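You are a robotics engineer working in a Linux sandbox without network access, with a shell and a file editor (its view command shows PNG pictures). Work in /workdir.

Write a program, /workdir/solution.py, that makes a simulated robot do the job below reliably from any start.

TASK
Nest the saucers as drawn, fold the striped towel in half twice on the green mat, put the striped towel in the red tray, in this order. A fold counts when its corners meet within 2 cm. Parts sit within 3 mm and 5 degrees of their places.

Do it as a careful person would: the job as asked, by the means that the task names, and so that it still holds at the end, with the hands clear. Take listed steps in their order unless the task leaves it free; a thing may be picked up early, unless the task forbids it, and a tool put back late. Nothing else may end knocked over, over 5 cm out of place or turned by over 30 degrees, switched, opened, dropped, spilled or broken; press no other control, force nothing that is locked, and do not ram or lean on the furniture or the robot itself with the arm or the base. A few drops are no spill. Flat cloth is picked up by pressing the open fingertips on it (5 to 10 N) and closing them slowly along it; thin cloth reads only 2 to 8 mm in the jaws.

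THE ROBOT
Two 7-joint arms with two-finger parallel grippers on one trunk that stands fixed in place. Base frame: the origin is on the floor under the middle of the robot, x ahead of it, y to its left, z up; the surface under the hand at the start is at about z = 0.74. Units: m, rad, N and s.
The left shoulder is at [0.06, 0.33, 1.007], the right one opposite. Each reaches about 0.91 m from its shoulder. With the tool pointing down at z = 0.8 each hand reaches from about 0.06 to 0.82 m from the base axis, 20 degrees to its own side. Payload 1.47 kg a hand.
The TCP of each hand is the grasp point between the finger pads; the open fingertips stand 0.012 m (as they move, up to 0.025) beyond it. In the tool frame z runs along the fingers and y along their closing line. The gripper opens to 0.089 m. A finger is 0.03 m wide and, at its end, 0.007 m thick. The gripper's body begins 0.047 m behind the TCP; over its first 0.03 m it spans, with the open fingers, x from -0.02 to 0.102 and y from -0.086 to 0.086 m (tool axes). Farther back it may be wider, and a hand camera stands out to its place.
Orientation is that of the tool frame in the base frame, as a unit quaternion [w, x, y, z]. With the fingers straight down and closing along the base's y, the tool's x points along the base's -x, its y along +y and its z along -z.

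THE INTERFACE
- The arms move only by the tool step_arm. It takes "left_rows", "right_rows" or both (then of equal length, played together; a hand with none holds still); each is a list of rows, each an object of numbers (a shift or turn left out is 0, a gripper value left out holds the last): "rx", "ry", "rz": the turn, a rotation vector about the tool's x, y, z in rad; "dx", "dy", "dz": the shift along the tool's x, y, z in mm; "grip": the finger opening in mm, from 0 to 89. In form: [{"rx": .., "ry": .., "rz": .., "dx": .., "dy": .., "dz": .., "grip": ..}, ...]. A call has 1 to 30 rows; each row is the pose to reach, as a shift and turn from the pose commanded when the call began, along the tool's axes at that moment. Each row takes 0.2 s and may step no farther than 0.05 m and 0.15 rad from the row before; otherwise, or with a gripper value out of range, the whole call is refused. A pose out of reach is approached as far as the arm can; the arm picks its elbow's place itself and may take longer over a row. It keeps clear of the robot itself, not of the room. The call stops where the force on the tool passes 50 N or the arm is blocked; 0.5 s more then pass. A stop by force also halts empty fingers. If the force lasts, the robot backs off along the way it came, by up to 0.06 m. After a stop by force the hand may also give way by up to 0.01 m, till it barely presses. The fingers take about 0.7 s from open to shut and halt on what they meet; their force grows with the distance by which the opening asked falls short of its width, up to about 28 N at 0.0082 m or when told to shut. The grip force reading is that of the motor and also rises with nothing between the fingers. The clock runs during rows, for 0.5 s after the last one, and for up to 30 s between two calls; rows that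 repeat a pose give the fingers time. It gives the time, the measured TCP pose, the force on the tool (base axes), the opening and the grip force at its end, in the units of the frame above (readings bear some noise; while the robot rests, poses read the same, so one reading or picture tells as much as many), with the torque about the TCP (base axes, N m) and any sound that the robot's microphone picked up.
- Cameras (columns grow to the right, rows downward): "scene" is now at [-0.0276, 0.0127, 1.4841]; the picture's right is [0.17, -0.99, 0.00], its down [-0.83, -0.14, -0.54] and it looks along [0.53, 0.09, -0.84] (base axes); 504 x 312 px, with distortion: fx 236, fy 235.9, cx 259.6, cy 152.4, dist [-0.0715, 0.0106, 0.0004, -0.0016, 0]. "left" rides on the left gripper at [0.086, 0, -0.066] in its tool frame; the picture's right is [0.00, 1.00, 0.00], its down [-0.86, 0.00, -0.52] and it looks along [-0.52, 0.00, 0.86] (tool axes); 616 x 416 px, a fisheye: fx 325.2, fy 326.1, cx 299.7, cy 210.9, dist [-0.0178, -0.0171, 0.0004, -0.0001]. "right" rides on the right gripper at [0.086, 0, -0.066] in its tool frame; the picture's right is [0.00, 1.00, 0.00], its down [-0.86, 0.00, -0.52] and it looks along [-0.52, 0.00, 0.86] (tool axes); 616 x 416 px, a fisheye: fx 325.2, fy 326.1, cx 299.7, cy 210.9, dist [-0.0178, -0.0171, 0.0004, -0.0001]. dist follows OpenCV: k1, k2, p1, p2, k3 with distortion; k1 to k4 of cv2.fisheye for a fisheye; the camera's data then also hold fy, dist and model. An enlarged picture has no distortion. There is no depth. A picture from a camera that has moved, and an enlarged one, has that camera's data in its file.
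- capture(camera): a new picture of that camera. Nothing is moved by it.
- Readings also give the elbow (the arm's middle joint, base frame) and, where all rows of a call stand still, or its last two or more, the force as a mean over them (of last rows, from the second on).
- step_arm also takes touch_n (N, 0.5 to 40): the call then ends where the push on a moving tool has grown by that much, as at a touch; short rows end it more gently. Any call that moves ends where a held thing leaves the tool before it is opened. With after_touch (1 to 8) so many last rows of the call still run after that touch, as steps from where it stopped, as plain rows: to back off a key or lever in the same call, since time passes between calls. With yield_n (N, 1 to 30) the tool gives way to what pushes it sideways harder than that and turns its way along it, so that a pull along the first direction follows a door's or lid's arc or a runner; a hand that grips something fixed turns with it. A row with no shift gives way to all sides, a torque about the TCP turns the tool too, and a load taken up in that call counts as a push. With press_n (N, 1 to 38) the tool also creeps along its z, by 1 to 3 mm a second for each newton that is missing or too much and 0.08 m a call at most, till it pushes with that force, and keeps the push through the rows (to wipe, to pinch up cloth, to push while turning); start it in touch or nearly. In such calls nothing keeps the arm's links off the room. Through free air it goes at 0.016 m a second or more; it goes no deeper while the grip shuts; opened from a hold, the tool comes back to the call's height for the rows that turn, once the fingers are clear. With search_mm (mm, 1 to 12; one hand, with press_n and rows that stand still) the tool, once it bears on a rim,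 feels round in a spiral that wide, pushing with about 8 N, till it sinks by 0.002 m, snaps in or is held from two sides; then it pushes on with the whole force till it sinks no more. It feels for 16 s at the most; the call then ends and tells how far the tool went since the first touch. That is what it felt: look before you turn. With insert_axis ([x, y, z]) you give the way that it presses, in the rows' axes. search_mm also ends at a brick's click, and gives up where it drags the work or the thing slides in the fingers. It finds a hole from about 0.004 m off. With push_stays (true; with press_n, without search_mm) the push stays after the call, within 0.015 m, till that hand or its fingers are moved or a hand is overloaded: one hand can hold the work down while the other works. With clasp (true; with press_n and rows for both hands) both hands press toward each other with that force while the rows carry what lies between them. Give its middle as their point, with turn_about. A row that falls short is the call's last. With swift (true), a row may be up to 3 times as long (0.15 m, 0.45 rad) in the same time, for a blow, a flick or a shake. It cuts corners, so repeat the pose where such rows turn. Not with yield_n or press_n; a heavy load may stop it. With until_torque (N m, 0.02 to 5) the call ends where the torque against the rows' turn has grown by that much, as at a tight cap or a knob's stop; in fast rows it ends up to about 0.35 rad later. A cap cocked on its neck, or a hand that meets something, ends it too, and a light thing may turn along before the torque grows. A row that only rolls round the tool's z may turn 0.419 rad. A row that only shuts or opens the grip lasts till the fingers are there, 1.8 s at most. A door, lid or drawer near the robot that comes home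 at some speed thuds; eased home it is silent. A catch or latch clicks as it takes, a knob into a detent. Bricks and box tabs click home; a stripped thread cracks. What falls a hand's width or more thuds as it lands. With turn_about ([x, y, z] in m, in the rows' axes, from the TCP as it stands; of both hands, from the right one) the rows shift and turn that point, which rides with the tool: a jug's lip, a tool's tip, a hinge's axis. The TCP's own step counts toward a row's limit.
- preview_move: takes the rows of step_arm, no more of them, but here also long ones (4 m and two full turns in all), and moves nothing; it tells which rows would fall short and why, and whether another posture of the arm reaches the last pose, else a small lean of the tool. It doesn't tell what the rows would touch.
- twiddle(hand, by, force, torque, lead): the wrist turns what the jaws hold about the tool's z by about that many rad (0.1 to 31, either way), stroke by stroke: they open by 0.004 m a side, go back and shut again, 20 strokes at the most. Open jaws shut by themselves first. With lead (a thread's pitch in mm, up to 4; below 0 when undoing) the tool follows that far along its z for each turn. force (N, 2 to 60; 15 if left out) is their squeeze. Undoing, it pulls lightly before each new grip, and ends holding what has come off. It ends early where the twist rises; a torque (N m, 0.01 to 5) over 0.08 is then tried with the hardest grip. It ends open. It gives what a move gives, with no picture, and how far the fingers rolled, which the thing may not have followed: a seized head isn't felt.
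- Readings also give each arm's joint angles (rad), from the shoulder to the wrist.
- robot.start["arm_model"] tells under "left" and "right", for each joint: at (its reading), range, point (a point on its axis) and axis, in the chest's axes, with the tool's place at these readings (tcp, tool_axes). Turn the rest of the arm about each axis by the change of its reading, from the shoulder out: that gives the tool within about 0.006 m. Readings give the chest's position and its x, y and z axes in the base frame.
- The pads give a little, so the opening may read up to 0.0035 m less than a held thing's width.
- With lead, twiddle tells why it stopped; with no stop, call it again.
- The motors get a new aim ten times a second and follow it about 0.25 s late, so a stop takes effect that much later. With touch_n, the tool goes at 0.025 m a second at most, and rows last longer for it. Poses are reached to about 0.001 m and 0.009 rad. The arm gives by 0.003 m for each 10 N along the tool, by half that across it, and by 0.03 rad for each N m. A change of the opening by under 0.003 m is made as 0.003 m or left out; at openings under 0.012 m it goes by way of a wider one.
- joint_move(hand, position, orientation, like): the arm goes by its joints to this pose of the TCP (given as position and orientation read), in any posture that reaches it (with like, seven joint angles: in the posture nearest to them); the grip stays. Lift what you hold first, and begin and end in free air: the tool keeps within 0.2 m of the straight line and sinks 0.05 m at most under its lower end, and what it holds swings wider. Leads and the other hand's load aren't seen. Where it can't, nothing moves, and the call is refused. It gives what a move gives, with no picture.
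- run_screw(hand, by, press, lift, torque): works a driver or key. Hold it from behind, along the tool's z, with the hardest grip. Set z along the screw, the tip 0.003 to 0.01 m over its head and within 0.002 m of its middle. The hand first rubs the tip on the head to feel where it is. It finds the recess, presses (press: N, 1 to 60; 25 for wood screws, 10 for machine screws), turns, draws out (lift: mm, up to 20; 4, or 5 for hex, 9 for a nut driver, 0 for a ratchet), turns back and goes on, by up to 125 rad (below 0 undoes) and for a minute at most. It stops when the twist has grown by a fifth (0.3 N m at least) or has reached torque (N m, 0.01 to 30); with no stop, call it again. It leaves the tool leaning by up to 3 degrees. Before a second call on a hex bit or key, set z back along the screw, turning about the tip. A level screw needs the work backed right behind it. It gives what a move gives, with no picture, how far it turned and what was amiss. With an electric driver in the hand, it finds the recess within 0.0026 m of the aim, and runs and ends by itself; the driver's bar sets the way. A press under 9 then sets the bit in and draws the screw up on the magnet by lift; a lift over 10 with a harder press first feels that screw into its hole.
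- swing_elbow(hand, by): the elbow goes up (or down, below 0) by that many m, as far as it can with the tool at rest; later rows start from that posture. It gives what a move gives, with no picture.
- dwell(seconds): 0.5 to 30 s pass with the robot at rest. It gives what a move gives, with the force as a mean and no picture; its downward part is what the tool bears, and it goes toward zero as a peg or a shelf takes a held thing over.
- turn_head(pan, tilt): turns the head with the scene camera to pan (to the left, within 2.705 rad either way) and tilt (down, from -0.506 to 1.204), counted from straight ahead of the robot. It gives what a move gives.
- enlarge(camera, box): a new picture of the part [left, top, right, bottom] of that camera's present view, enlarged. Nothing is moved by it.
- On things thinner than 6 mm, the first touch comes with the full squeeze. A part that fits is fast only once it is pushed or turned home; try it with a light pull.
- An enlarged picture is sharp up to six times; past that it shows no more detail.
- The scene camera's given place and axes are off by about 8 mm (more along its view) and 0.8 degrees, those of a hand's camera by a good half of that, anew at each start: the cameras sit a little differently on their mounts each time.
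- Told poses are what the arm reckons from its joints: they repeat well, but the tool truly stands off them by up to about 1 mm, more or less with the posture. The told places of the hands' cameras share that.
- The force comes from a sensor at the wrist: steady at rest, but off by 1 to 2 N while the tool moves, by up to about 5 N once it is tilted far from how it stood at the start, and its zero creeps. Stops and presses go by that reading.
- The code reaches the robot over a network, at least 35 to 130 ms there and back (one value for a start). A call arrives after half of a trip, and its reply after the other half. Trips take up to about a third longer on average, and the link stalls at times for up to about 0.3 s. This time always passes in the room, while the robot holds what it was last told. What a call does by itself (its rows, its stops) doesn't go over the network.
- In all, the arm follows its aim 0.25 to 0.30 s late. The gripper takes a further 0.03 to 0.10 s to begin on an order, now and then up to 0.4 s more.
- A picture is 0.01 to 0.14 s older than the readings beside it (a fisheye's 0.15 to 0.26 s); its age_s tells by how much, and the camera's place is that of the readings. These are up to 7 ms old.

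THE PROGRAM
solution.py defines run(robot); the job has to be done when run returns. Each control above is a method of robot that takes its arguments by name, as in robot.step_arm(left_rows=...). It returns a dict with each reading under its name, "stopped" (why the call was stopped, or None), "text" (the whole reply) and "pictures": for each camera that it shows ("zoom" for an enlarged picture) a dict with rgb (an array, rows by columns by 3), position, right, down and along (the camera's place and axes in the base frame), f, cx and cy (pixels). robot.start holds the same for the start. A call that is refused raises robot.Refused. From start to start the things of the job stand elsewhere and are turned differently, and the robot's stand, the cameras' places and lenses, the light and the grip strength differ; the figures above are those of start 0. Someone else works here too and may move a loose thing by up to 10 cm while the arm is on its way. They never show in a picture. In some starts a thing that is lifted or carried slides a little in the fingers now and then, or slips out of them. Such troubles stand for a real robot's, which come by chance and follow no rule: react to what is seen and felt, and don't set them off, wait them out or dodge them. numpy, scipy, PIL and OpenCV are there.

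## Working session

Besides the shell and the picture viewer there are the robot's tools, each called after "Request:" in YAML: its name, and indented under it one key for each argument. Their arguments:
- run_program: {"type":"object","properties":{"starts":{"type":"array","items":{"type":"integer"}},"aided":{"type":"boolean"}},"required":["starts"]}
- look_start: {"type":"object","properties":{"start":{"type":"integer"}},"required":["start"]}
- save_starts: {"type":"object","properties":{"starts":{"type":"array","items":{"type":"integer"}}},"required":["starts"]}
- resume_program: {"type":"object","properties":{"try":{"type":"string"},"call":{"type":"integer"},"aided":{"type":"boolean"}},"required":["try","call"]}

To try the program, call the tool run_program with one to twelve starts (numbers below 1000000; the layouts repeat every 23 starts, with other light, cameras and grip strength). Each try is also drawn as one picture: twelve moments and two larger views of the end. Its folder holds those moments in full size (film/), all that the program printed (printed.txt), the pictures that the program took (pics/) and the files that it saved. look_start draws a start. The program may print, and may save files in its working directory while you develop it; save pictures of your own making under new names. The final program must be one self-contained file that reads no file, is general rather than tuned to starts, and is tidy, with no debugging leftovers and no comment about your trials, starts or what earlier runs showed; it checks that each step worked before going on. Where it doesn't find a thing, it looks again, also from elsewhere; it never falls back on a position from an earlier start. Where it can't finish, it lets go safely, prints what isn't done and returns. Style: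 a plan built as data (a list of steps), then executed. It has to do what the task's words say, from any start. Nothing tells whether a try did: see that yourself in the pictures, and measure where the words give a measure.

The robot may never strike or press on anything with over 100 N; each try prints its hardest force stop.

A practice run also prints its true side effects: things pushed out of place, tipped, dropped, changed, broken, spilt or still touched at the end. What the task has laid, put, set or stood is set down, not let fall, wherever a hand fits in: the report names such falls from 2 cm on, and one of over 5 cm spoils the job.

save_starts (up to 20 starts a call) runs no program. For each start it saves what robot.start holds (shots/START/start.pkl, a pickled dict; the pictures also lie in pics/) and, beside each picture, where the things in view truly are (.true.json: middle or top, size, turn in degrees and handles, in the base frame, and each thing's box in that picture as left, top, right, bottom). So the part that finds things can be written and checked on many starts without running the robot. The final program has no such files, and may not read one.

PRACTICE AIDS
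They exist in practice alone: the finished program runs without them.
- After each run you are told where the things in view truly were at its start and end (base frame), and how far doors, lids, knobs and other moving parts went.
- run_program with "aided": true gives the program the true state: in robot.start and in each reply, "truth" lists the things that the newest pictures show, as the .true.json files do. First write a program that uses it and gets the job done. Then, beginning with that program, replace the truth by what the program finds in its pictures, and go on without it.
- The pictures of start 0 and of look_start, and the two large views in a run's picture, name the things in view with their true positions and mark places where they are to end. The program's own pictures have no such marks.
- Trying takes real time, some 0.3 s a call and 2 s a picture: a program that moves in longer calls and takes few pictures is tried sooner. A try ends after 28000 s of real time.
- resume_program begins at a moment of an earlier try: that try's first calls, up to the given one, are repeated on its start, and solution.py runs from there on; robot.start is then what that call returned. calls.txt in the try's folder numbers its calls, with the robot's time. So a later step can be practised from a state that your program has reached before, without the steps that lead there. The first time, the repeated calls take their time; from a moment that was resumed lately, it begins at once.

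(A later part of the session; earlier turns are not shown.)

```bash
cd /workdir; ls; wc -l src/*.py dev/*.py; cat src/a_head.py src/b_arms.py
```

```text
__pycache__
b.sh
dev
ed.py
hz.py
hz2.py
last.sh
lg.sh
mont.py
pics
runs
sheet.py
shots
show.sh
sl.sh
solution.py
src
st.py
start0
v.sh
v_a.png
v_b.png
    58 src/a_head.py
   185 src/b_arms.py
    72 src/c_view.py
   144 src/d_mat.py
   145 src/e_round.py
    91 src/f_towel.py
    40 src/g_job.py
   250 src/h_nest.py
   195 src/i_fold.py
    42 src/j_plan.py
    16 dev/cam.py
    29 dev/e1.py
    21 dev/e10.py
    24 dev/e11.py
    10 dev/e12.py
    18 dev/e13.py
    30 dev/e14.py
    18 dev/e15.py
    12 dev/e16.py
    18 dev/e17.py
    13 dev/e18.py
    13 dev/e19.py
    42 dev/e2.py
     8 dev/e20.py
    11 dev/e21.py
    20 dev/e22.py
    18 dev/e23.py
    15 dev/e24.py
    13 dev/e25.py
    16 dev/e26.py
    22 dev/e27.py
    15 dev/e28.py
    25 dev/e3.py
    51 dev/e30.py
    13 dev/e31.py
    17 dev/e32.py
    49 dev/e33.py
    52 dev/e34.py
    18 dev/e35.py
    27 dev/e36.py
    20 dev/e37.py
    68 dev/e38.py
    63 dev/e39.py
    17 dev/e4.py
    54 dev/e40.py
    36 dev/e41.py
    56 dev/e42.py
    26 dev/e43.py
    30 dev/e44.py
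    19 dev/e45.py
    28 dev/e46.py
    37 dev/e47.py
    70 dev/e48.py
    11 dev/e5.py
    16 dev/e6.py
    25 dev/e7.py
    19 dev/e8.py
    19 dev/e9.py
    13 dev/lay.py
     7 dev/p1.py
    12 dev/r0.py
     4 dev/rs.py
    32 dev/s1.py
     7 dev/sh1.py
    24 dev/t_bias.py
    27 dev/t_cand.py
    28 dev/tv.py
   150 dev/x0.py
   202 dev/x1.py
   104 dev/z_log.py
  3100 total
"""Nest the saucers, fold the striped towel twice on the green mat, and put it in the red tray.

Lengths are in metres and angles in radians; finger gaps are in millimetres, as the robot takes them.
"""
from collections import namedtuple

import cv2
import numpy as np
from scipy.optimize import least_squares
from scipy.spatial.transform import Rotation

PI = np.pi
X, Y, Z = np.eye(3)
HANDS = ("left", "right")

TABLE = 0.740
BOARD = TABLE + 0.006
MAT_SIZE = np.array([0.40, 0.48])
TRAY_SIZE = np.array([0.21, 0.27])
TRAY_RIM = TABLE + 0.025
TOWEL_DEPTH, TOWEL_WIDTH = 0.30, 0.42


class Trouble(Exception):
    """A step did not go as it should."""


def level(vector):
    """The horizontal unit vector along a vector."""
    flat = np.array([vector[0], vector[1], 0.0])
    return flat / np.linalg.norm(flat)


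def leftward(vector):
    return np.cross(Z, vector)


def heading(vector):
    return np.arctan2(vector[1], vector[0])


def along(angle):
    return np.array([np.cos(angle), np.sin(angle), 0.0])


def at(point, height):
    return np.array([point[0], point[1], height])


def apart(a, b):
    """The horizontal distance between two points."""
    return float(np.hypot(a[0] - b[0], a[1] - b[1]))


def unit(vectors):
    return vectors / np.linalg.norm(vectors, axis=-1, keepdims=True)


# ---------------------------------------------------------------------------------------------- arms

FINGER = 0.024
WRIST_TO_TIPS = 0.271
COMFORTABLE_REACH = 0.695
SHORTEST_REACH = 0.21
SHOULDERS = {"left": np.array([0.06, 0.33, 1.007]), "right": np.array([0.06, -0.33, 1.007])}
SIDE = {"left": 1, "right": -1}
PARKED_JOINTS = [-0.46, -0.3, 0.0, 2.2, 0.0, 1.2, -0.46]


def finger_length(gap):
    """How far the fingertips stand beyond the TCP at this gap."""
    return float(np.interp(gap, [0, 6, 15, 30, 45, 60, 75, 89],
                           [0.0242, 0.0249, 0.0253, 0.0249, 0.0235, 0.0211, 0.0172, 0.0122]))


def tool_axes(yaw, lean):
    """The axes of a tool that points down, is turned by yaw, and whose fingers lean along the vector lean."""
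    tilt = Rotation.from_rotvec([lean[1], -lean[0], 0.0])
    return (tilt * Rotation.from_euler("z", yaw)).as_matrix() @ np.diag([-1.0, 1.0, -1.0])


def lean_of(direction):
    """The lean that points the fingers along this direction."""
    sideways = np.hypot(direction[0], direction[1])
    return direction[:2] / max(sideways, 1e-9) * np.arctan2(sideways, -direction[2])


def facing(hand, camera_side):
    """The yaw, within the wrist's range, that puts the hand's camera on this side of the fingers."""
    yaw = heading(camera_side) - PI
    return yaw + 2 * PI * np.round((2.6 * SIDE[hand] - yaw) / (2 * PI))


def pose(point, yaw, lean=(0.0, 0.0), gap=None):
    """A hand's pose: the point between its fingertips, its yaw and its lean. Wide jaws are shorter: give their gap."""
    shortfall = 0.0 if gap is None else FINGER - finger_length(gap)
    return np.r_[point + tool_axes(yaw, lean)[:, 2] * shortfall, yaw, lean[0], lean[1]]


def shifted(hand_pose, shift):
    return np.r_[hand_pose[:3] + shift, hand_pose[3:]]


def within_reach(hand, hand_pose):
    """The pose, with the fingers leaning outward or inward as much as the arm needs to get there."""
    lean = hand_pose[4:].copy()
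    for _ in range(80):
        wrist = hand_pose[:3] - tool_axes(hand_pose[3], lean)[:, 2] * WRIST_TO_TIPS - SHOULDERS[hand]
        if np.linalg.norm(wrist) > COMFORTABLE_REACH:
            lean += 0.01 * X[:2]
        elif np.hypot(wrist[0], wrist[1]) < SHORTEST_REACH:
            lean -= 0.01 * level(hand_pose[:3] - SHOULDERS[hand])[:2]
        else:
            break
    return np.r_[hand_pose[:4], lean]


def row(start, goal):
    """The row of step_arm that leads from one pose to another."""
    first, last = tool_axes(start[3], start[4:]), tool_axes(goal[3], goal[4:])
    shift = first.T @ (goal[:3] - last[:, 2] * FINGER - start[:3] + first[:, 2] * FINGER)
    turn = Rotation.from_matrix(first.T @ last).as_rotvec()
    return dict(zip(("dx", "dy", "dz", "rx", "ry", "rz"), map(float, np.r_[shift * 1000, turn])))


def in_rows(starts, goals, stride):
    """The way from one pose for each hand to another, in steps that are short enough for a row."""
    change = goals - starts
    turn = np.abs(change[:, 3]) + 1.2 * np.linalg.norm(change[:, 4:], axis=1)
    count = int(max(np.linalg.norm(change[:, :3], axis=1).max() / stride, turn.max() / 0.13)) + 1
    return list(np.linspace(starts, goals, count + 1)[1:])


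class Arms:
    """Both arms, moved by poses in the base frame."""

    def __init__(self, robot):
        self.robot = robot
        self.readings = robot.start

    def pose(self, hand):
        w, x, y, z = self.readings[hand + "_orientation"]
        axes = Rotation.from_quat([x, y, z, w]).as_matrix()
        lean = lean_of(axes[:, 2])
        upright = np.diag([-1.0, 1.0, -1.0]) @ tool_axes(0.0, lean).T @ axes
        point = np.array(self.readings[hand + "_position"]) + axes[:, 2] * FINGER
        return np.r_[point, facing(hand, upright[:, 0]), lean]

    def axes(self, hand):
        now = self.pose(hand)
        return tool_axes(now[3], now[4:])

    def gap(self, hand):
        return self.readings[hand + "_opening"] * 1000

    def holds(self, hand):
        return self.gap(hand) > 0.8 and self.readings[hand + "_finger_force"] > 3

    def step(self, rows, **options):
        """One call of step_arm. Returns why it stopped early, or None."""
        self.readings = self.robot.step_arm(**{hand + "_rows": rows[hand] for hand in rows}, **options)
        return self.readings["stopped"]

    def follow(self, paths, stride=0.04, grip=None, **options):
        """Lead the hands together through lists of poses, a stride a row. Returns why they stopped early, or None."""
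        hands = list(paths)
        keys = np.array([[self.pose(hand)] + list(paths[hand]) for hand in hands]).swapaxes(0, 1)
        track = [keys[0]]
        for a, b in zip(keys[:-1], keys[1:]):
            for goal in in_rows(a, b, stride):
                track += in_rows(track[-1], np.array([within_reach(*pair) for pair in zip(hands, goal)]), stride)
        track = track[1:]
        while track:
            count = min(len(track), 30)
            while np.abs(track[count - 1][:, 3] - track[0][:, 3]).max() > 2.6:
                count -= 1
            part, track = track[:count], track[count:]
            rows = {hand: [row(self.pose(hand), goal[i]) for goal in part] for i, hand in enumerate(hands)}
            if grip is not None:
                rows = {hand: [dict(entry, grip=float(grip)) for entry in rows[hand]] for hand in hands}
            stopped = self.step(rows, **options)
            if stopped:
                return stopped
            for i, hand in enumerate(hands):
                if np.linalg.norm(self.pose(hand)[:3] - part[-1][i, :3]) > 0.012 and "press_n" not in options:
                    raise Trouble(f"the {hand} hand does not get to {np.round(part[-1][i, :3], 2)}")
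        return None

    def move(self, goals, stride=0.04, **options):
        return self.follow({hand: [goal] for hand, goal in goals.items()}, stride, **options)

    def grip(self, hands, gap):
        self.step({hand: [{"grip": float(gap)}] * 2 for hand in hands})

    def settle(self):
        self.readings = self.robot.dwell(seconds=0.5)

    def press(self, hands, force):
        self.step({hand: [{}] * 5 for hand in hands}, press_n=force)

    def rise(self, hands, height, stride=0.025):
        """Go straight up to a height, whatever drops from the fingers on the way."""
        for _ in range(3):
            low = [hand for hand in hands if self.pose(hand)[2] < height - 0.005]
            if not low or not self.move({hand: np.r_[at(self.pose(hand), height), self.pose(hand)[3:]]
                                         for hand in low}, stride):
                return

    def draw_back(self, hands, distance):
        """Draw the fingers back along their own length."""
        self.move({hand: shifted(self.pose(hand), -self.axes(hand)[:, 2] * distance) for hand in hands}, 0.02)

    def parked(self, hand, camera_side=X):
        yaw = np.clip(facing(hand, camera_side) * SIDE[hand], 1.2, 5.0) * SIDE[hand]
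        return pose(np.array([0.40, 0.50 * SIDE[hand], 0.98]), yaw)

    def park(self, **camera_sides):
        """Take the hands out of the scene camera's view, and turn those named toward facing as asked."""
        self.rise(HANDS, TABLE + 0.13)
        goals = {hand: self.parked(hand, camera_sides.get(hand, -along(self.pose(hand)[3]))) for hand in HANDS}
        clear = {hand: shifted(self.pose(hand), Y * SIDE[hand] * 0.14 + Z * 0.04) for hand in HANDS
                 if self.pose(hand)[1] * SIDE[hand] < 0.25}
        if len(clear) == 2:
            self.move(clear)
        goals = {hand: goal for hand, goal in goals.items() if np.abs(goal - self.pose(hand)).max() > 0.02}
        if goals:
            self.move(goals)
        for hand in HANDS:
            if abs(self.readings[hand + "_joint angles"][2]) > 0.3:
                self.take_posture(hand, self.pose(hand))

    def take_posture(self, hand, goal):
        """Go to a parked pose by the joints, with the elbow up and the wrist not wound round."""
        x, y, z, w = Rotation.from_matrix(tool_axes(goal[3], goal[4:])).as_quat()
        like = PARKED_JOINTS[:6] + [PARKED_JOINTS[6] + abs(goal[3]) - PI]
        self.readings = self.robot.joint_move(hand=hand, position=list(goal[:3] + Z * FINGER),
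                                              orientation=[w, x, y, z], like=like)

    def unwind(self):
        for hand in HANDS:
            self.take_posture(hand, self.parked(hand))
```

```bash
cd /workdir; cat src/i_fold.py src/j_plan.py
```

```text
# ---------------------------------------------------------------------------------------------- handling cloth

def see_towel(job, **camera_sides):
    """Park the hands, facing as asked, and find the towel."""
    job.arms.park(**camera_sides)
    job.towel_view = job.table_view()
    towel = find_towel(job.towel_view, job.mat)
    if towel is None:
        raise Trouble("the towel is not in sight")
    return towel


def press_on_towel(job, poses, gap, force):
    """Set the open fingertips down at these poses and press, unless the towel has been moved meanwhile."""
    arms = job.arms
    low = {}
    for hand, goal in poses.items():
        lean = within_reach(hand, goal)[4:]
        low[hand] = pose(goal[:3] + Z * (0.003 + 0.015 * np.linalg.norm(lean)), goal[3], lean, gap)
    arms.move({hand: shifted(goal, Z * 0.057) for hand, goal in low.items()}, grip=gap)
    arms.move({hand: shifted(goal, Z * 0.027) for hand, goal in low.items()}, 0.02)
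    if stripes_have_moved(job.towel_view, job.table_view(), job.mat):
        raise Trouble("the towel has been moved")
    arms.move(low, 0.02)
    arms.press(poses, force)


def closing_gaps(gap):
    return [float(narrower) for narrower in np.arange(gap - 3.1, 11, -3.1)] + [0.0, 0.0]


def check_cloth_held(arms, hands):
    if min(arms.gap(hand) for hand in hands) < 0.8:
        raise Trouble("the towel is not in the fingers")


def pinch(job, poses, gap=44, force=6):
    """Gather a pleat of flat cloth between the fingers."""
    press_on_towel(job, poses, gap, force)
    job.arms.step({hand: [{"grip": narrower} for narrower in closing_gaps(gap)] for hand in poses}, press_n=force)


def bite(job, holds, inward, gap, force, cant, most_lean):
    """Take an edge: one finger holds the cloth down while the other, lower by cant, ploughs in under it.

    holds gives for each hand the place of the inner finger and the yaw."""
    def jaws(place, yaw, opening):
        lean = inward[:2] * min(most_lean, cant * 1000 / (max(opening, 8) + 7))
        across = tool_axes(yaw, lean)[:, 1]
        return pose(place - across * np.sign(across @ inward) * max(opening, 6) / 2000, yaw, lean)

    first = {hand: jaws(place, yaw, gap) for hand, (place, yaw) in holds.items()}
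    press_on_towel(job, {hand: np.r_[at(start, TABLE), start[3:]] for hand, start in first.items()}, gap, force)
    job.arms.step({hand: [dict(row(first[hand], jaws(place, yaw, narrower)), grip=narrower)
                          for narrower in closing_gaps(gap)] for hand, (place, yaw) in holds.items()}, press_n=force)


def lift_cloth(arms, hands):
    arms.move({hand: np.r_[at(arms.pose(hand), TABLE + 0.046), arms.pose(hand)[3:]] for hand in hands}, 0.01, grip=0)
    check_cloth_held(arms, hands)


def carry_cloth(arms, paths, stride):
    stopped = arms.follow(paths, stride)
    if stopped:
        raise Trouble(f"carrying the towel was stopped: {stopped}")
    check_cloth_held(arms, paths)


# ---------------------------------------------------------------------------------------------- folding

def folding_place(mat):
    """Where the open towel lies wholly on the mat and best within reach of both hands."""
    return np.array([min(max(mat.centre[0] - 0.045, 0.45), mat.centre[0] + 0.04),
                     np.clip(0.0, mat.centre[1] - 0.025, mat.centre[1] + 0.025), TABLE])


def spread(job):
    """Drag the towel onto the mat by the middle of its right edge."""
    arms = job.arms
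    towel = see_towel(job, right=Y)
    ahead = level(towel.far_right - towel.near_right)
    start = towel.far_right - ahead * TOWEL_DEPTH / 2 + leftward(ahead) * 0.03
    end = folding_place(job.mat) - Y * (TOWEL_WIDTH / 2 - 0.03)
    press_on_towel(job, {"right": pose(start + Z * 0.002, facing("right", leftward(ahead)))}, 89, 6)
    height = arms.pose("right")[2]
    for point in (start + (end - start) * [1, 0.55, 0], end):
        arms.move({"right": pose(at(point, height), facing("right", Y))}, 0.02, press_n=6)
    towel = see_towel(job, left=Y, right=X)
    if towel.misfit(TOWEL_DEPTH, TOWEL_WIDTH) > 0.03 or apart(towel.centre, folding_place(job.mat)) > 0.05:
        raise Trouble("the towel does not lie open on the mat")


def crease(job):
    """Raise the near left corner a little, so that the second fold's fingers get under both layers."""
    towel = see_towel(job, left=Y, right=X)
    ahead = level(towel.far_left - towel.near_left)
    place = towel.near_left - leftward(ahead) * 0.022 + ahead * 0.042
    bite(job, {"left": (place, facing("left", leftward(ahead)))}, ahead, 52, 7, 0.0014, 0.09)
    job.arms.grip(["left"], 40)


def fold_across(job):
    """Lift the towel by its middle line till the halves hang together, and lay it down with the spine to the left."""
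    arms = job.arms
    towel = see_towel(job, left=-X, right=X)
    ahead, left = -leftward(towel.left), towel.left
    far = (towel.far_left + towel.far_right) / 2 - ahead * 0.025 - left * 0.0015
    near = (towel.near_left + towel.near_right) / 2 + ahead * 0.020 - left * 0.004
    pinch(job, {"right": pose(far + Z * 0.002, facing("right", ahead)),
                "left": pose(near + Z * 0.002, facing("left", -ahead))})
    lift_cloth(arms, HANDS)

    def line(x, y, height, lean):
        return {hand: pose(np.array([x + sign * 0.1275, y, TABLE + height]), facing(hand, X * sign), (0.0, -lean))
                for hand, sign in (("right", 1), ("left", -1))}

    x = folding_place(job.mat)[0] - 0.0025
    touchdown = max(min(-0.09, job.mat.centre[1] - 0.025), job.stack.centre[1] + 0.13)
    raised = {hand: np.r_[at(arms.pose(hand), TABLE + 0.15), arms.pose(hand)[3], 0.0, 0.0] for hand in HANDS}
    hanging = [raised, line(x, (towel.centre[1] + touchdown) / 2, 0.222, 0.0), line(x, touchdown, 0.222, 0.0)]
    laying = [line(x, touchdown + 0.01, 0.205, 0.0), line(x, touchdown + 0.21, 0.008, 0.3)]
    for stages, stride in ((hanging, 0.015), (laying, 0.012)):
        carry_cloth(arms, {hand: [stage[hand] for stage in stages] for hand in HANDS}, stride)
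    arms.grip(HANDS, 25)
    arms.draw_back(HANDS, 0.07)
    if see_towel(job, left=Y, right=-Y).misfit(TOWEL_DEPTH, TOWEL_WIDTH / 2) > 0.03:
        raise Trouble("the first fold does not lie right")


def fold_ahead(job):
    """Take the near edge with both hands and turn it over onto the far edge."""
    arms = job.arms
    towel = see_towel(job, left=Y, right=-Y)
    ahead = level(towel.far_right - towel.near_right)
    left = leftward(ahead)
    yaws = {"left": facing("left", left), "right": facing("right", -left)}
    bite(job, {"left": (towel.near_right + ahead * 0.027 + left * 0.170, yaws["left"]),
               "right": (towel.near_right + ahead * 0.022 + left * 0.022, yaws["right"])}, ahead, 45, 7, 0.0025, 0.15)
    lift_cloth(arms, HANDS)
    dev_lifted(job)
    starts = {hand: at(arms.pose(hand), TABLE) for hand in HANDS}
    spans = {hand: (towel.far_right - starts[hand]) @ ahead - short
             for hand, short in (("left", 0.022), ("right", 0.018))}

    def arc(stages):
        return {hand: [pose(starts[hand] + ahead * (share * spans[hand] + more) + Z * height, yaws[hand], ahead * lean)
                       for share, more, height, lean in stages] for hand in HANDS}

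    carry_cloth(arms, arc([(0, 0.04, 0.085, 0.0), (0.5, 0.0, 0.10, -0.1), (1, -0.05, 0.075, -0.28),
                           (1, -0.01, 0.032, -0.4), (1, 0.0, 0.014, -0.4)]), 0.012)
    arms.grip(HANDS, 30)
    arms.follow(arc([(1, 0.005, 0.014, 0.0), (1, 0.055, 0.014, 0.1)]), 0.008)
    if see_towel(job, left=X).misfit(TOWEL_DEPTH / 2, TOWEL_WIDTH / 2) > 0.035:
        raise Trouble("the second fold does not lie right")


def see_tray(job):
    tray = find_tray(job.eyes.enlarge(at(job.mat.point(0.2, 0.375), TRAY_RIM), 0.27, 0.25))
    if tray is None:
        raise Trouble("the red tray is not in sight")
    return tray


def towing_path(head, tail, way):
    """Points and headings of a thing that is drawn by its head along a way."""
    length, steps = apart(head, tail), []
    for goal in way:
        for head in np.linspace(head, goal, int(apart(head, goal) / 0.015) + 2)[1:]:
            steps.append((head, level(head - tail)))
            tail = head - steps[-1][1] * length
    return steps


def stow(job):
    """Draw the folded towel by its spine, like a sled, over the tray's near wall and lengthwise into the tray."""
    arms = job.arms
    towel = see_towel(job, left=X)
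    tray = see_tray(job)
    side = level(towel.far_left - towel.near_left)
    forward = leftward(side)
    spine = (towel.far_left + towel.near_left) / 2
    bite(job, {"left": (spine - forward * 0.024, facing("left", side))}, -forward, 40, 9, 0.005, 0.18)
    lift_cloth(arms, ["left"])
    head = at(arms.pose("left"), TABLE)
    way = [tray.point(-0.29, -0.05), tray.point(-0.22, 0.04), tray.point(-0.1, 0.03), tray.point(0.07, 0.0)]
    path = [pose(at(point, TABLE + 0.07), facing("left", -leftward(forward)), -forward * 0.2)
            for point, forward in towing_path(head, head - forward * 0.14, way)]
    last = pose(at(tray.point(0.10, 0.0), TABLE + 0.025), path[-1][3], path[-1][4:] * 2)
    carry_cloth(arms, {"left": path + [last]}, 0.02)
    arms.grip(["left"], 22)
    arms.draw_back(["left"], 0.08)
    arms.park()


# ---------------------------------------------------------------------------------------------- the plan

Step = namedtuple("Step", "title action arguments tries")

PLAN = [
    Step("survey the table", survey, (), 3),
    *[Step(f"nest the {name} part", nest, (name,), 5) for name in NESTING_ORDER],
    Step("spread the towel on the mat", spread, (), 3),
    Step("crease the towel's corner", crease, (), 3),
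    Step("fold the towel once", fold_across, (), 1),
    Step("fold the towel again", fold_ahead, (), 1),
    Step("put the towel in the tray", stow, (), 1),
]


def let_go(job):
    """Set down whatever is held, open the hands and take them clear."""
    arms = job.arms
    try:
        for hand in HANDS:
            if arms.holds(hand):
                arms.move({hand: np.r_[at(arms.pose(hand), TABLE), arms.pose(hand)[3:]]}, 0.01, touch_n=4)
                arms.grip([hand], min(arms.gap(hand) + 20, 89))
        arms.park()
    except (Trouble, arms.robot.Refused):
        arms.unwind()


def run(robot):
    job = Job(robot)
    for number, step in enumerate(PLAN):
        for _ in range(step.tries):
            try:
                step.action(job, *step.arguments)
                break
            except (Trouble, robot.Refused) as trouble:
                print(f"{step.title}: {trouble}")
                let_go(job)
        else:
            print("Not done:", "; ".join(later.title for later in PLAN[number:]))
            return
    print("Done.")
```

```bash
cd /workdir; cat src/c_view.py src/d_mat.py src/f_towel.py src/g_job.py
```

```text
# ---------------------------------------------------------------------------------------------- cameras

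class View:
    """A picture with its camera's geometry, corrected by the error of the camera's mount."""

    def __init__(self, camera, picture, body, mount=np.zeros(6)):
        self.camera, self.picture, self.body = camera, picture, body
        self.rgb = np.asarray(picture["rgb"], np.float32)
        self.told_axes = np.array([picture["right"], picture["down"], picture["along"]]).T
        self.remount(mount)

    def remount(self, mount):
        """mount: the camera's shift and turn, in the axes of its body."""
        self.position = np.array(self.picture["position"]) + self.body @ mount[:3]
        self.axes = Rotation.from_rotvec(self.body @ mount[3:]).as_matrix() @ self.told_axes
        return self

    def project(self, points):
        local = (np.asarray(points, float) - self.position) @ self.axes
        depth = np.maximum(local[..., 2], 1e-6)
        a, b = local[..., 0] / depth, local[..., 1] / depth
        k = self.picture.get("dist")
        if k is not None and self.picture.get("model") == "fisheye":
            radius = np.hypot(a, b) + 1e-12
            t = np.arctan(radius)
            scale = t * (1 + k[0] * t ** 2 + k[1] * t ** 4 + k[2] * t ** 6 + k[3] * t ** 8) / radius
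            a, b = a * scale, b * scale
        elif k is not None:
            r2 = np.minimum(a * a + b * b, 2.5)
            scale = 1 + k[0] * r2 + k[1] * r2 ** 2 + k[4] * r2 ** 3
            a, b = (a * scale + 2 * k[2] * a * b + k[3] * (r2 + 2 * a * a),
                    b * scale + k[2] * (r2 + 2 * b * b) + 2 * k[3] * a * b)
        focal = self.picture["f"]
        return np.stack([focal * a + self.picture["cx"], self.picture.get("fy", focal) * b + self.picture["cy"]], -1)

    def colours(self, points):
        """The colours at a two-dimensional array of points; black outside the picture."""
        pixels = np.clip(self.project(points), -10, 5000).astype(np.float32)
        return cv2.remap(self.rgb, pixels[..., 0], pixels[..., 1], cv2.INTER_LINEAR)


class Eyes:
    """The cameras, with what has been learnt about their mounts."""

    def __init__(self, robot):
        self.robot = robot
        self.mounts = {camera: np.zeros(6) for camera in ("scene",) + HANDS}
        self.head = None

    def look(self, camera):
        picture = self.robot.capture(camera=camera)["pictures"][camera]
        body = np.array([picture["right"], picture["down"], picture["along"]]).T
        view = View(camera, picture, body, self.mounts[camera])
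        if camera == "scene":
            self.head = view
        return view

    def aim_head(self, point):
        self.robot.turn_head(pan=float(np.clip(heading(point), -1.0, 1.0)),
                             tilt=float(np.clip(np.arctan2(0.74, np.hypot(point[0], point[1]) + 0.03), 0.5, 1.15)))
        return self.look("scene")

    def enlarge(self, centre, half_x, half_y):
        """The scene camera's enlarged picture of a rectangle of the table."""
        corners = [centre + X * i * half_x + Y * j * half_y for i in (-1, 1) for j in (-1, 1)]
        pixels = self.head.remount(self.mounts["scene"]).project(corners)
        size = np.array(self.head.rgb.shape[1::-1])
        box = np.r_[np.clip(pixels.min(0), 0, size - 40), np.clip(pixels.max(0), 40, size)]
        picture = self.robot.enlarge(camera="scene", box=[int(side) for side in box])["pictures"]["zoom"]
        return View("scene", picture, self.head.body, self.mounts["scene"])


# ---------------------------------------------------------------------------------------------- mat and tray

class Rectangle(namedtuple("Rectangle", "centre angle size")):
    """A level rectangle whose first side runs about along x."""

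    @property
    def axes(self):
        return np.array([along(self.angle), along(self.angle + PI / 2)])

    def local(self, points):
        return (np.asarray(points) - self.centre) @ self.axes.T

    def point(self, ahead, left):
        return self.centre + np.array([ahead, left]) @ self.axes

    def inset(self, points):
        """How far inside the rectangle the points lie."""
        return (self.size / 2 - np.abs(self.local(points))).min(-1)

    def sides(self):
        """Each side's outward normal, its distance from the centre and its half length."""
        return [(self.axes[i] * sign, self.size[i] / 2, self.size[1 - i] / 2) for i in (0, 1) for sign in (1, -1)]


def grid(centre, half_x, half_y, cell):
    """Points that cover a level rectangle, rows along x and columns along y."""
    xs, ys = np.arange(-half_x, half_x, cell), np.arange(-half_y, half_y, cell)
    return centre + xs[:, None, None] * X + ys[None, :, None] * Y


def tints(rgb):
    """How much greener than red, and than blue, colours are, whatever their brightness."""
    logs = np.log(np.maximum(rgb, 0) + 8.0)
    return logs[..., 1] - logs[..., 0], logs[..., 1] - logs[..., 2]


def is_mat(rgb):
    over_red, over_blue = tints(rgb)
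    return (over_red > 0.27) & (over_blue > -0.12)


def is_red(rgb):
    over_red, over_blue = tints(rgb)
    return (over_red < -0.55) & (over_blue < 0.6)


def tidy(mask, size):
    """The mask without specks and threads under this size."""
    return cv2.morphologyEx(mask.astype(np.uint8), cv2.MORPH_OPEN, np.ones((size, size), np.uint8))


def largest_patch(mask):
    count, labels, stats, _ = cv2.connectedComponentsWithStats(mask.astype(np.uint8), connectivity=4)
    return labels == 1 + np.argmax(stats[1:, cv2.CC_STAT_AREA]) if count > 1 else np.zeros(mask.shape, bool)


def bounding_rectangle(points):
    (_, _), (_, _), degrees = cv2.minAreaRect(points[:, :2].astype(np.float32))
    frame = Rectangle(at(np.zeros(2), points[0, 2]), (np.radians(degrees) + PI / 4) % (PI / 2) - PI / 4, None)
    low, high = np.percentile(frame.local(points), [0.2, 99.8], axis=0)
    return Rectangle(frame.point(*(low + high) / 2), frame.angle, high - low)


def rough_mat(view):
    """The mat, placed by its right edge since the towel may hide its left one; None if it is not in view."""
    points = grid(np.array([0.55, 0.0, TABLE]), 0.5, 0.8, 0.004)
    patch = largest_patch(tidy(is_mat(cv2.blur(view.colours(points), (3, 3))), 5))
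    if patch.sum() * 0.004 ** 2 < 0.3 * MAT_SIZE.prod():
        return None
    seen = bounding_rectangle(points[patch])
    return Rectangle(seen.point(0.0, (MAT_SIZE[1] - seen.size[1]) / 2), seen.angle, MAT_SIZE)


def mat_edges(view, mat, search):
    """Where the mat meets the bare table: the number of the side, and the ray in the camera's axes."""
    offsets = np.arange(-search - 0.006, search + 0.006, 0.0005)
    found = []
    for number, (normal, distance, half) in enumerate(mat.sides()):
        bases = mat.centre + normal * distance + np.arange(0.012 - half, half - 0.01, 0.008)[:, None] * leftward(normal)
        lines = bases[:, None] + offsets[:, None] * normal
        rgb = np.mean([view.colours(lines + leftward(normal) * shift) for shift in (-0.002, 0.0, 0.002)], axis=0)
        over_red, over_blue = tints(rgb)
        green, wood = is_mat(rgb), (over_red < 0.0) & (over_red > -0.45) & (over_blue > 0.07)
        for line, red, inside, outside in zip(lines, rgb[..., 0], green, wood):
            ends = np.flatnonzero(inside[:-20] & inside[3:-17] & outside[17:-3] & outside[20:])
            if len(ends) == 0:
                continue
            first = ends[len(ends) // 2] if ends[-1] - ends[0] < 20 else ends[0]
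            profile = red[first:first + 21]
            dark, light = profile[:4].mean(), profile[-4:].mean()
            if light > 1.6 * dark:
                edge = line[first] + normal * 0.0005 * (np.sum(np.clip((light - profile) / (light - dark), 0, 1)) - 0.5)
                found.append((number, *unit((edge - view.position) @ view.axes)))
    return np.array(found).reshape(-1, 4)


def calibrate(views, mat):
    """Find the mat and the errors of the cameras' mounts together, so that all views agree on the mat's edges."""
    cameras = sorted({view.camera for view in views})
    spreads = np.concatenate([np.repeat([0.008, 0.014] if camera == "scene" else [0.004, 0.008], 3)
                              for camera in cameras])

    def unpack(values):
        mounts = dict(zip(cameras, values[5:].reshape(-1, 6)))
        for view in views:
            view.remount(mounts[view.camera])
        return Rectangle(at(values, TABLE), values[2], values[3:5]), mounts

    def misses(values):
        sides = unpack(values)[0].sides()
        normals, distances = np.array([side[0] for side in sides]), np.array([side[1] for side in sides])
        parts = []
        for view, found in zip(views, edges):
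            rays, numbers = found[:, 1:] @ view.axes.T, found[:, 0].astype(int)
            points = view.position + rays * ((TABLE - view.position[2]) / rays[:, 2:])
            parts.append(((points - at(values, TABLE)) * normals[numbers]).sum(1) - distances[numbers])
        return np.concatenate(parts)

    def residuals(values, tolerance):
        miss = misses(values) / tolerance
        return np.r_[0.5 * np.sign(miss) * np.sqrt(np.log1p(miss ** 2)),
                     values[5:] / spreads, (values[3:5] - MAT_SIZE) / 0.001]

    values = np.r_[mat.centre[:2], mat.angle, MAT_SIZE, np.zeros(len(spreads))]
    for search, tolerances in ((0.045, (0.02, 0.005)), (0.012, (0.002,)), (0.004, (0.0007,))):
        edges = [mat_edges(view, unpack(values)[0], search) for view in views]
        for tolerance in tolerances:
            values = least_squares(residuals, values, args=(tolerance,), x_scale=0.005, max_nfev=25).x
    miss = np.abs(misses(values))
    if min(len(found) for found in edges) < 15 or np.median(miss) > 0.0015:
        raise Trouble("the cameras do not agree on the mat")
    return unpack(values)


def find_tray(view):
    """The tray's rim; None if it is not wholly in view."""
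    points = grid(np.array([0.65, 0.3, TRAY_RIM]), 0.45, 0.5, 0.003)
    patch = largest_patch(tidy(is_red(cv2.blur(view.colours(points), (3, 3))), 3))
    if patch.sum() < 1000:
        return None
    seen = bounding_rectangle(points[patch])
    return seen if np.abs(np.sort(seen.size) - TRAY_SIZE).max() < 0.035 else None


# ---------------------------------------------------------------------------------------------- the towel in a picture

CELL = 0.0015


class Towel(namedtuple("Towel", "far_left near_left near_right far_right area")):
    """The outline of the towel as it lies. Its stripes run from its right edge to its left."""

    @property
    def centre(self):
        return np.mean(self[:4], axis=0)

    @property
    def ahead(self):
        return level(self.far_left + self.far_right - self.near_left - self.near_right)

    @property
    def left(self):
        return level(self.far_left + self.near_left - self.far_right - self.near_right)

    def misfit(self, depth, width):
        """By how much the worst of its edges differs from those of a rectangle of this size."""
        edges = [apart(self[i], self[(i + 1) % 4]) for i in range(4)]
        return np.abs(np.array(edges) - [depth, width, depth, width]).max()


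def is_stripe(rgb):
    over_red, over_blue = tints(rgb)
    return (over_blue < -0.25) & (over_red - over_blue > 0.38)


def closed(mask, size):
    disc = cv2.getStructuringElement(cv2.MORPH_ELLIPSE, (size, size))
    return cv2.morphologyEx(mask.astype(np.uint8), cv2.MORPH_CLOSE, disc) > 0


def towel_ground(mat):
    """The part of the table where the towel can lie."""
    return grid(at(mat.point(0.06, 0.16), TABLE + 0.003), 0.32, 0.39, CELL)


def towel_patch(view, mat, points):
    """Which of the points the towel covers, and which its stripes."""
    rgb = cv2.GaussianBlur(view.colours(points), (5, 5), 0.8)
    stripes = tidy(is_stripe(rgb), 3) > 0
    striped = largest_patch(closed(stripes, 41))
    between = tidy(striped & ~stripes, 9) > 0
    if between.sum() < 200:
        return None, None
    colours = np.stack(tints(rgb), -1)
    inset = mat.inset(points)
    white = np.median(colours[between], axis=0)
    wood = np.median(colours[(inset < -0.01) & (inset > -0.04) & (mat.local(points)[..., 0] > 0.2)], axis=0)
    pale = np.linalg.norm(colours - white, axis=-1) < 0.55 * np.linalg.norm(wood - white)
    brightness = np.median(rgb[between][:, 0])
    near_stripes = cv2.distanceTransform((~striped).astype(np.uint8), cv2.DIST_L2, 3) * CELL < 0.075
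    cloth = np.where(inset > 0.003, ~is_mat(rgb) & ~is_red(rgb), pale & (rgb[..., 0] > 0.3 * brightness))
    patch = largest_patch(tidy(closed((cloth | stripes) & near_stripes, 5), 5))
    return patch, stripes & patch


def stripe_direction(stripes):
    """The direction of the stripes, toward the left."""
    smooth = cv2.GaussianBlur(stripes.astype(np.float32), (0, 0), 2.5)
    by_x, by_y = np.gradient(smooth)
    return leftward(along(0.5 * np.arctan2(2 * np.sum(by_x * by_y), np.sum(by_x ** 2 - by_y ** 2))))


def find_towel(view, mat):
    """The towel's outline; None if it is not seen."""
    points = towel_ground(mat)
    patch, stripes = towel_patch(view, mat, points)
    if patch is None:
        return None
    left = stripe_direction(stripes)
    covered = at(np.zeros(2), TABLE) + points[patch] * [1, 1, 0]
    corners = []
    for ahead_sign, left_sign in ((1, 1), (-1, 1), (-1, -1), (1, -1)):
        outward = level(left * left_sign - leftward(left) * ahead_sign)
        corners.append(covered[np.argsort(covered @ outward)[-6:]].mean(0) + outward * 0.003)
    return Towel(*corners, patch.sum() * CELL ** 2)


def stripes_have_moved(before, after, mat):
    """Whether stripes show where there were none. Arms in the view only hide stripes, so they do not count."""
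    points = towel_ground(mat)
    old, new = (is_stripe(cv2.GaussianBlur(view.colours(points), (5, 5), 0.8)) for view in (before, after))
    strange = tidy(new & ~cv2.dilate(old.astype(np.uint8), np.ones((5, 5), np.uint8)).astype(bool), 3)
    return strange.sum() > 0.025 * old.sum()


# ---------------------------------------------------------------------------------------------- the job's state

class Job:
    """The robot, and what is known about the table."""

    def __init__(self, robot):
        self.arms, self.eyes = Arms(robot), Eyes(robot)
        self.mat = None
        self.stack = None
        self.nested = []
        self.handled = set()
        self.towel_view = None

    def hand_view(self):
        self.arms.settle()
        return self.eyes.look("right")

    def table_view(self):
        return self.eyes.enlarge(self.mat.point(0.0, 0.04), 0.25, 0.30)


def survey(job):
    """Find the mat, and learn from its edges how the cameras sit on their mounts."""
    arms, eyes = job.arms, job.eyes
    arms.unwind()
    for aim in ((0.5, 0.0), (0.5, -0.3), (0.5, 0.3), (0.8, 0.0)):
        mat = rough_mat(eyes.aim_head(aim))
        if mat is not None:
            break
    else:
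        raise Trouble("the green mat is not in sight")
    eyes.aim_head(mat.centre)
    views = [eyes.enlarge(mat.point(0.0, 0.04), 0.25, 0.30)]
    for yaw, ahead, height in ((-1.5 * PI, 0.0, 0.96), (-PI, -0.02, 0.96), (-0.3, 0.03, 0.90), (-PI / 2, 0.0, 0.96)):
        arms.move({"right": pose(at(mat.point(ahead, -0.14), height), yaw)}, grip=89)
        views.append(job.hand_view())
    job.mat, mounts = calibrate(views, mat)
    eyes.mounts.update(mounts)
```

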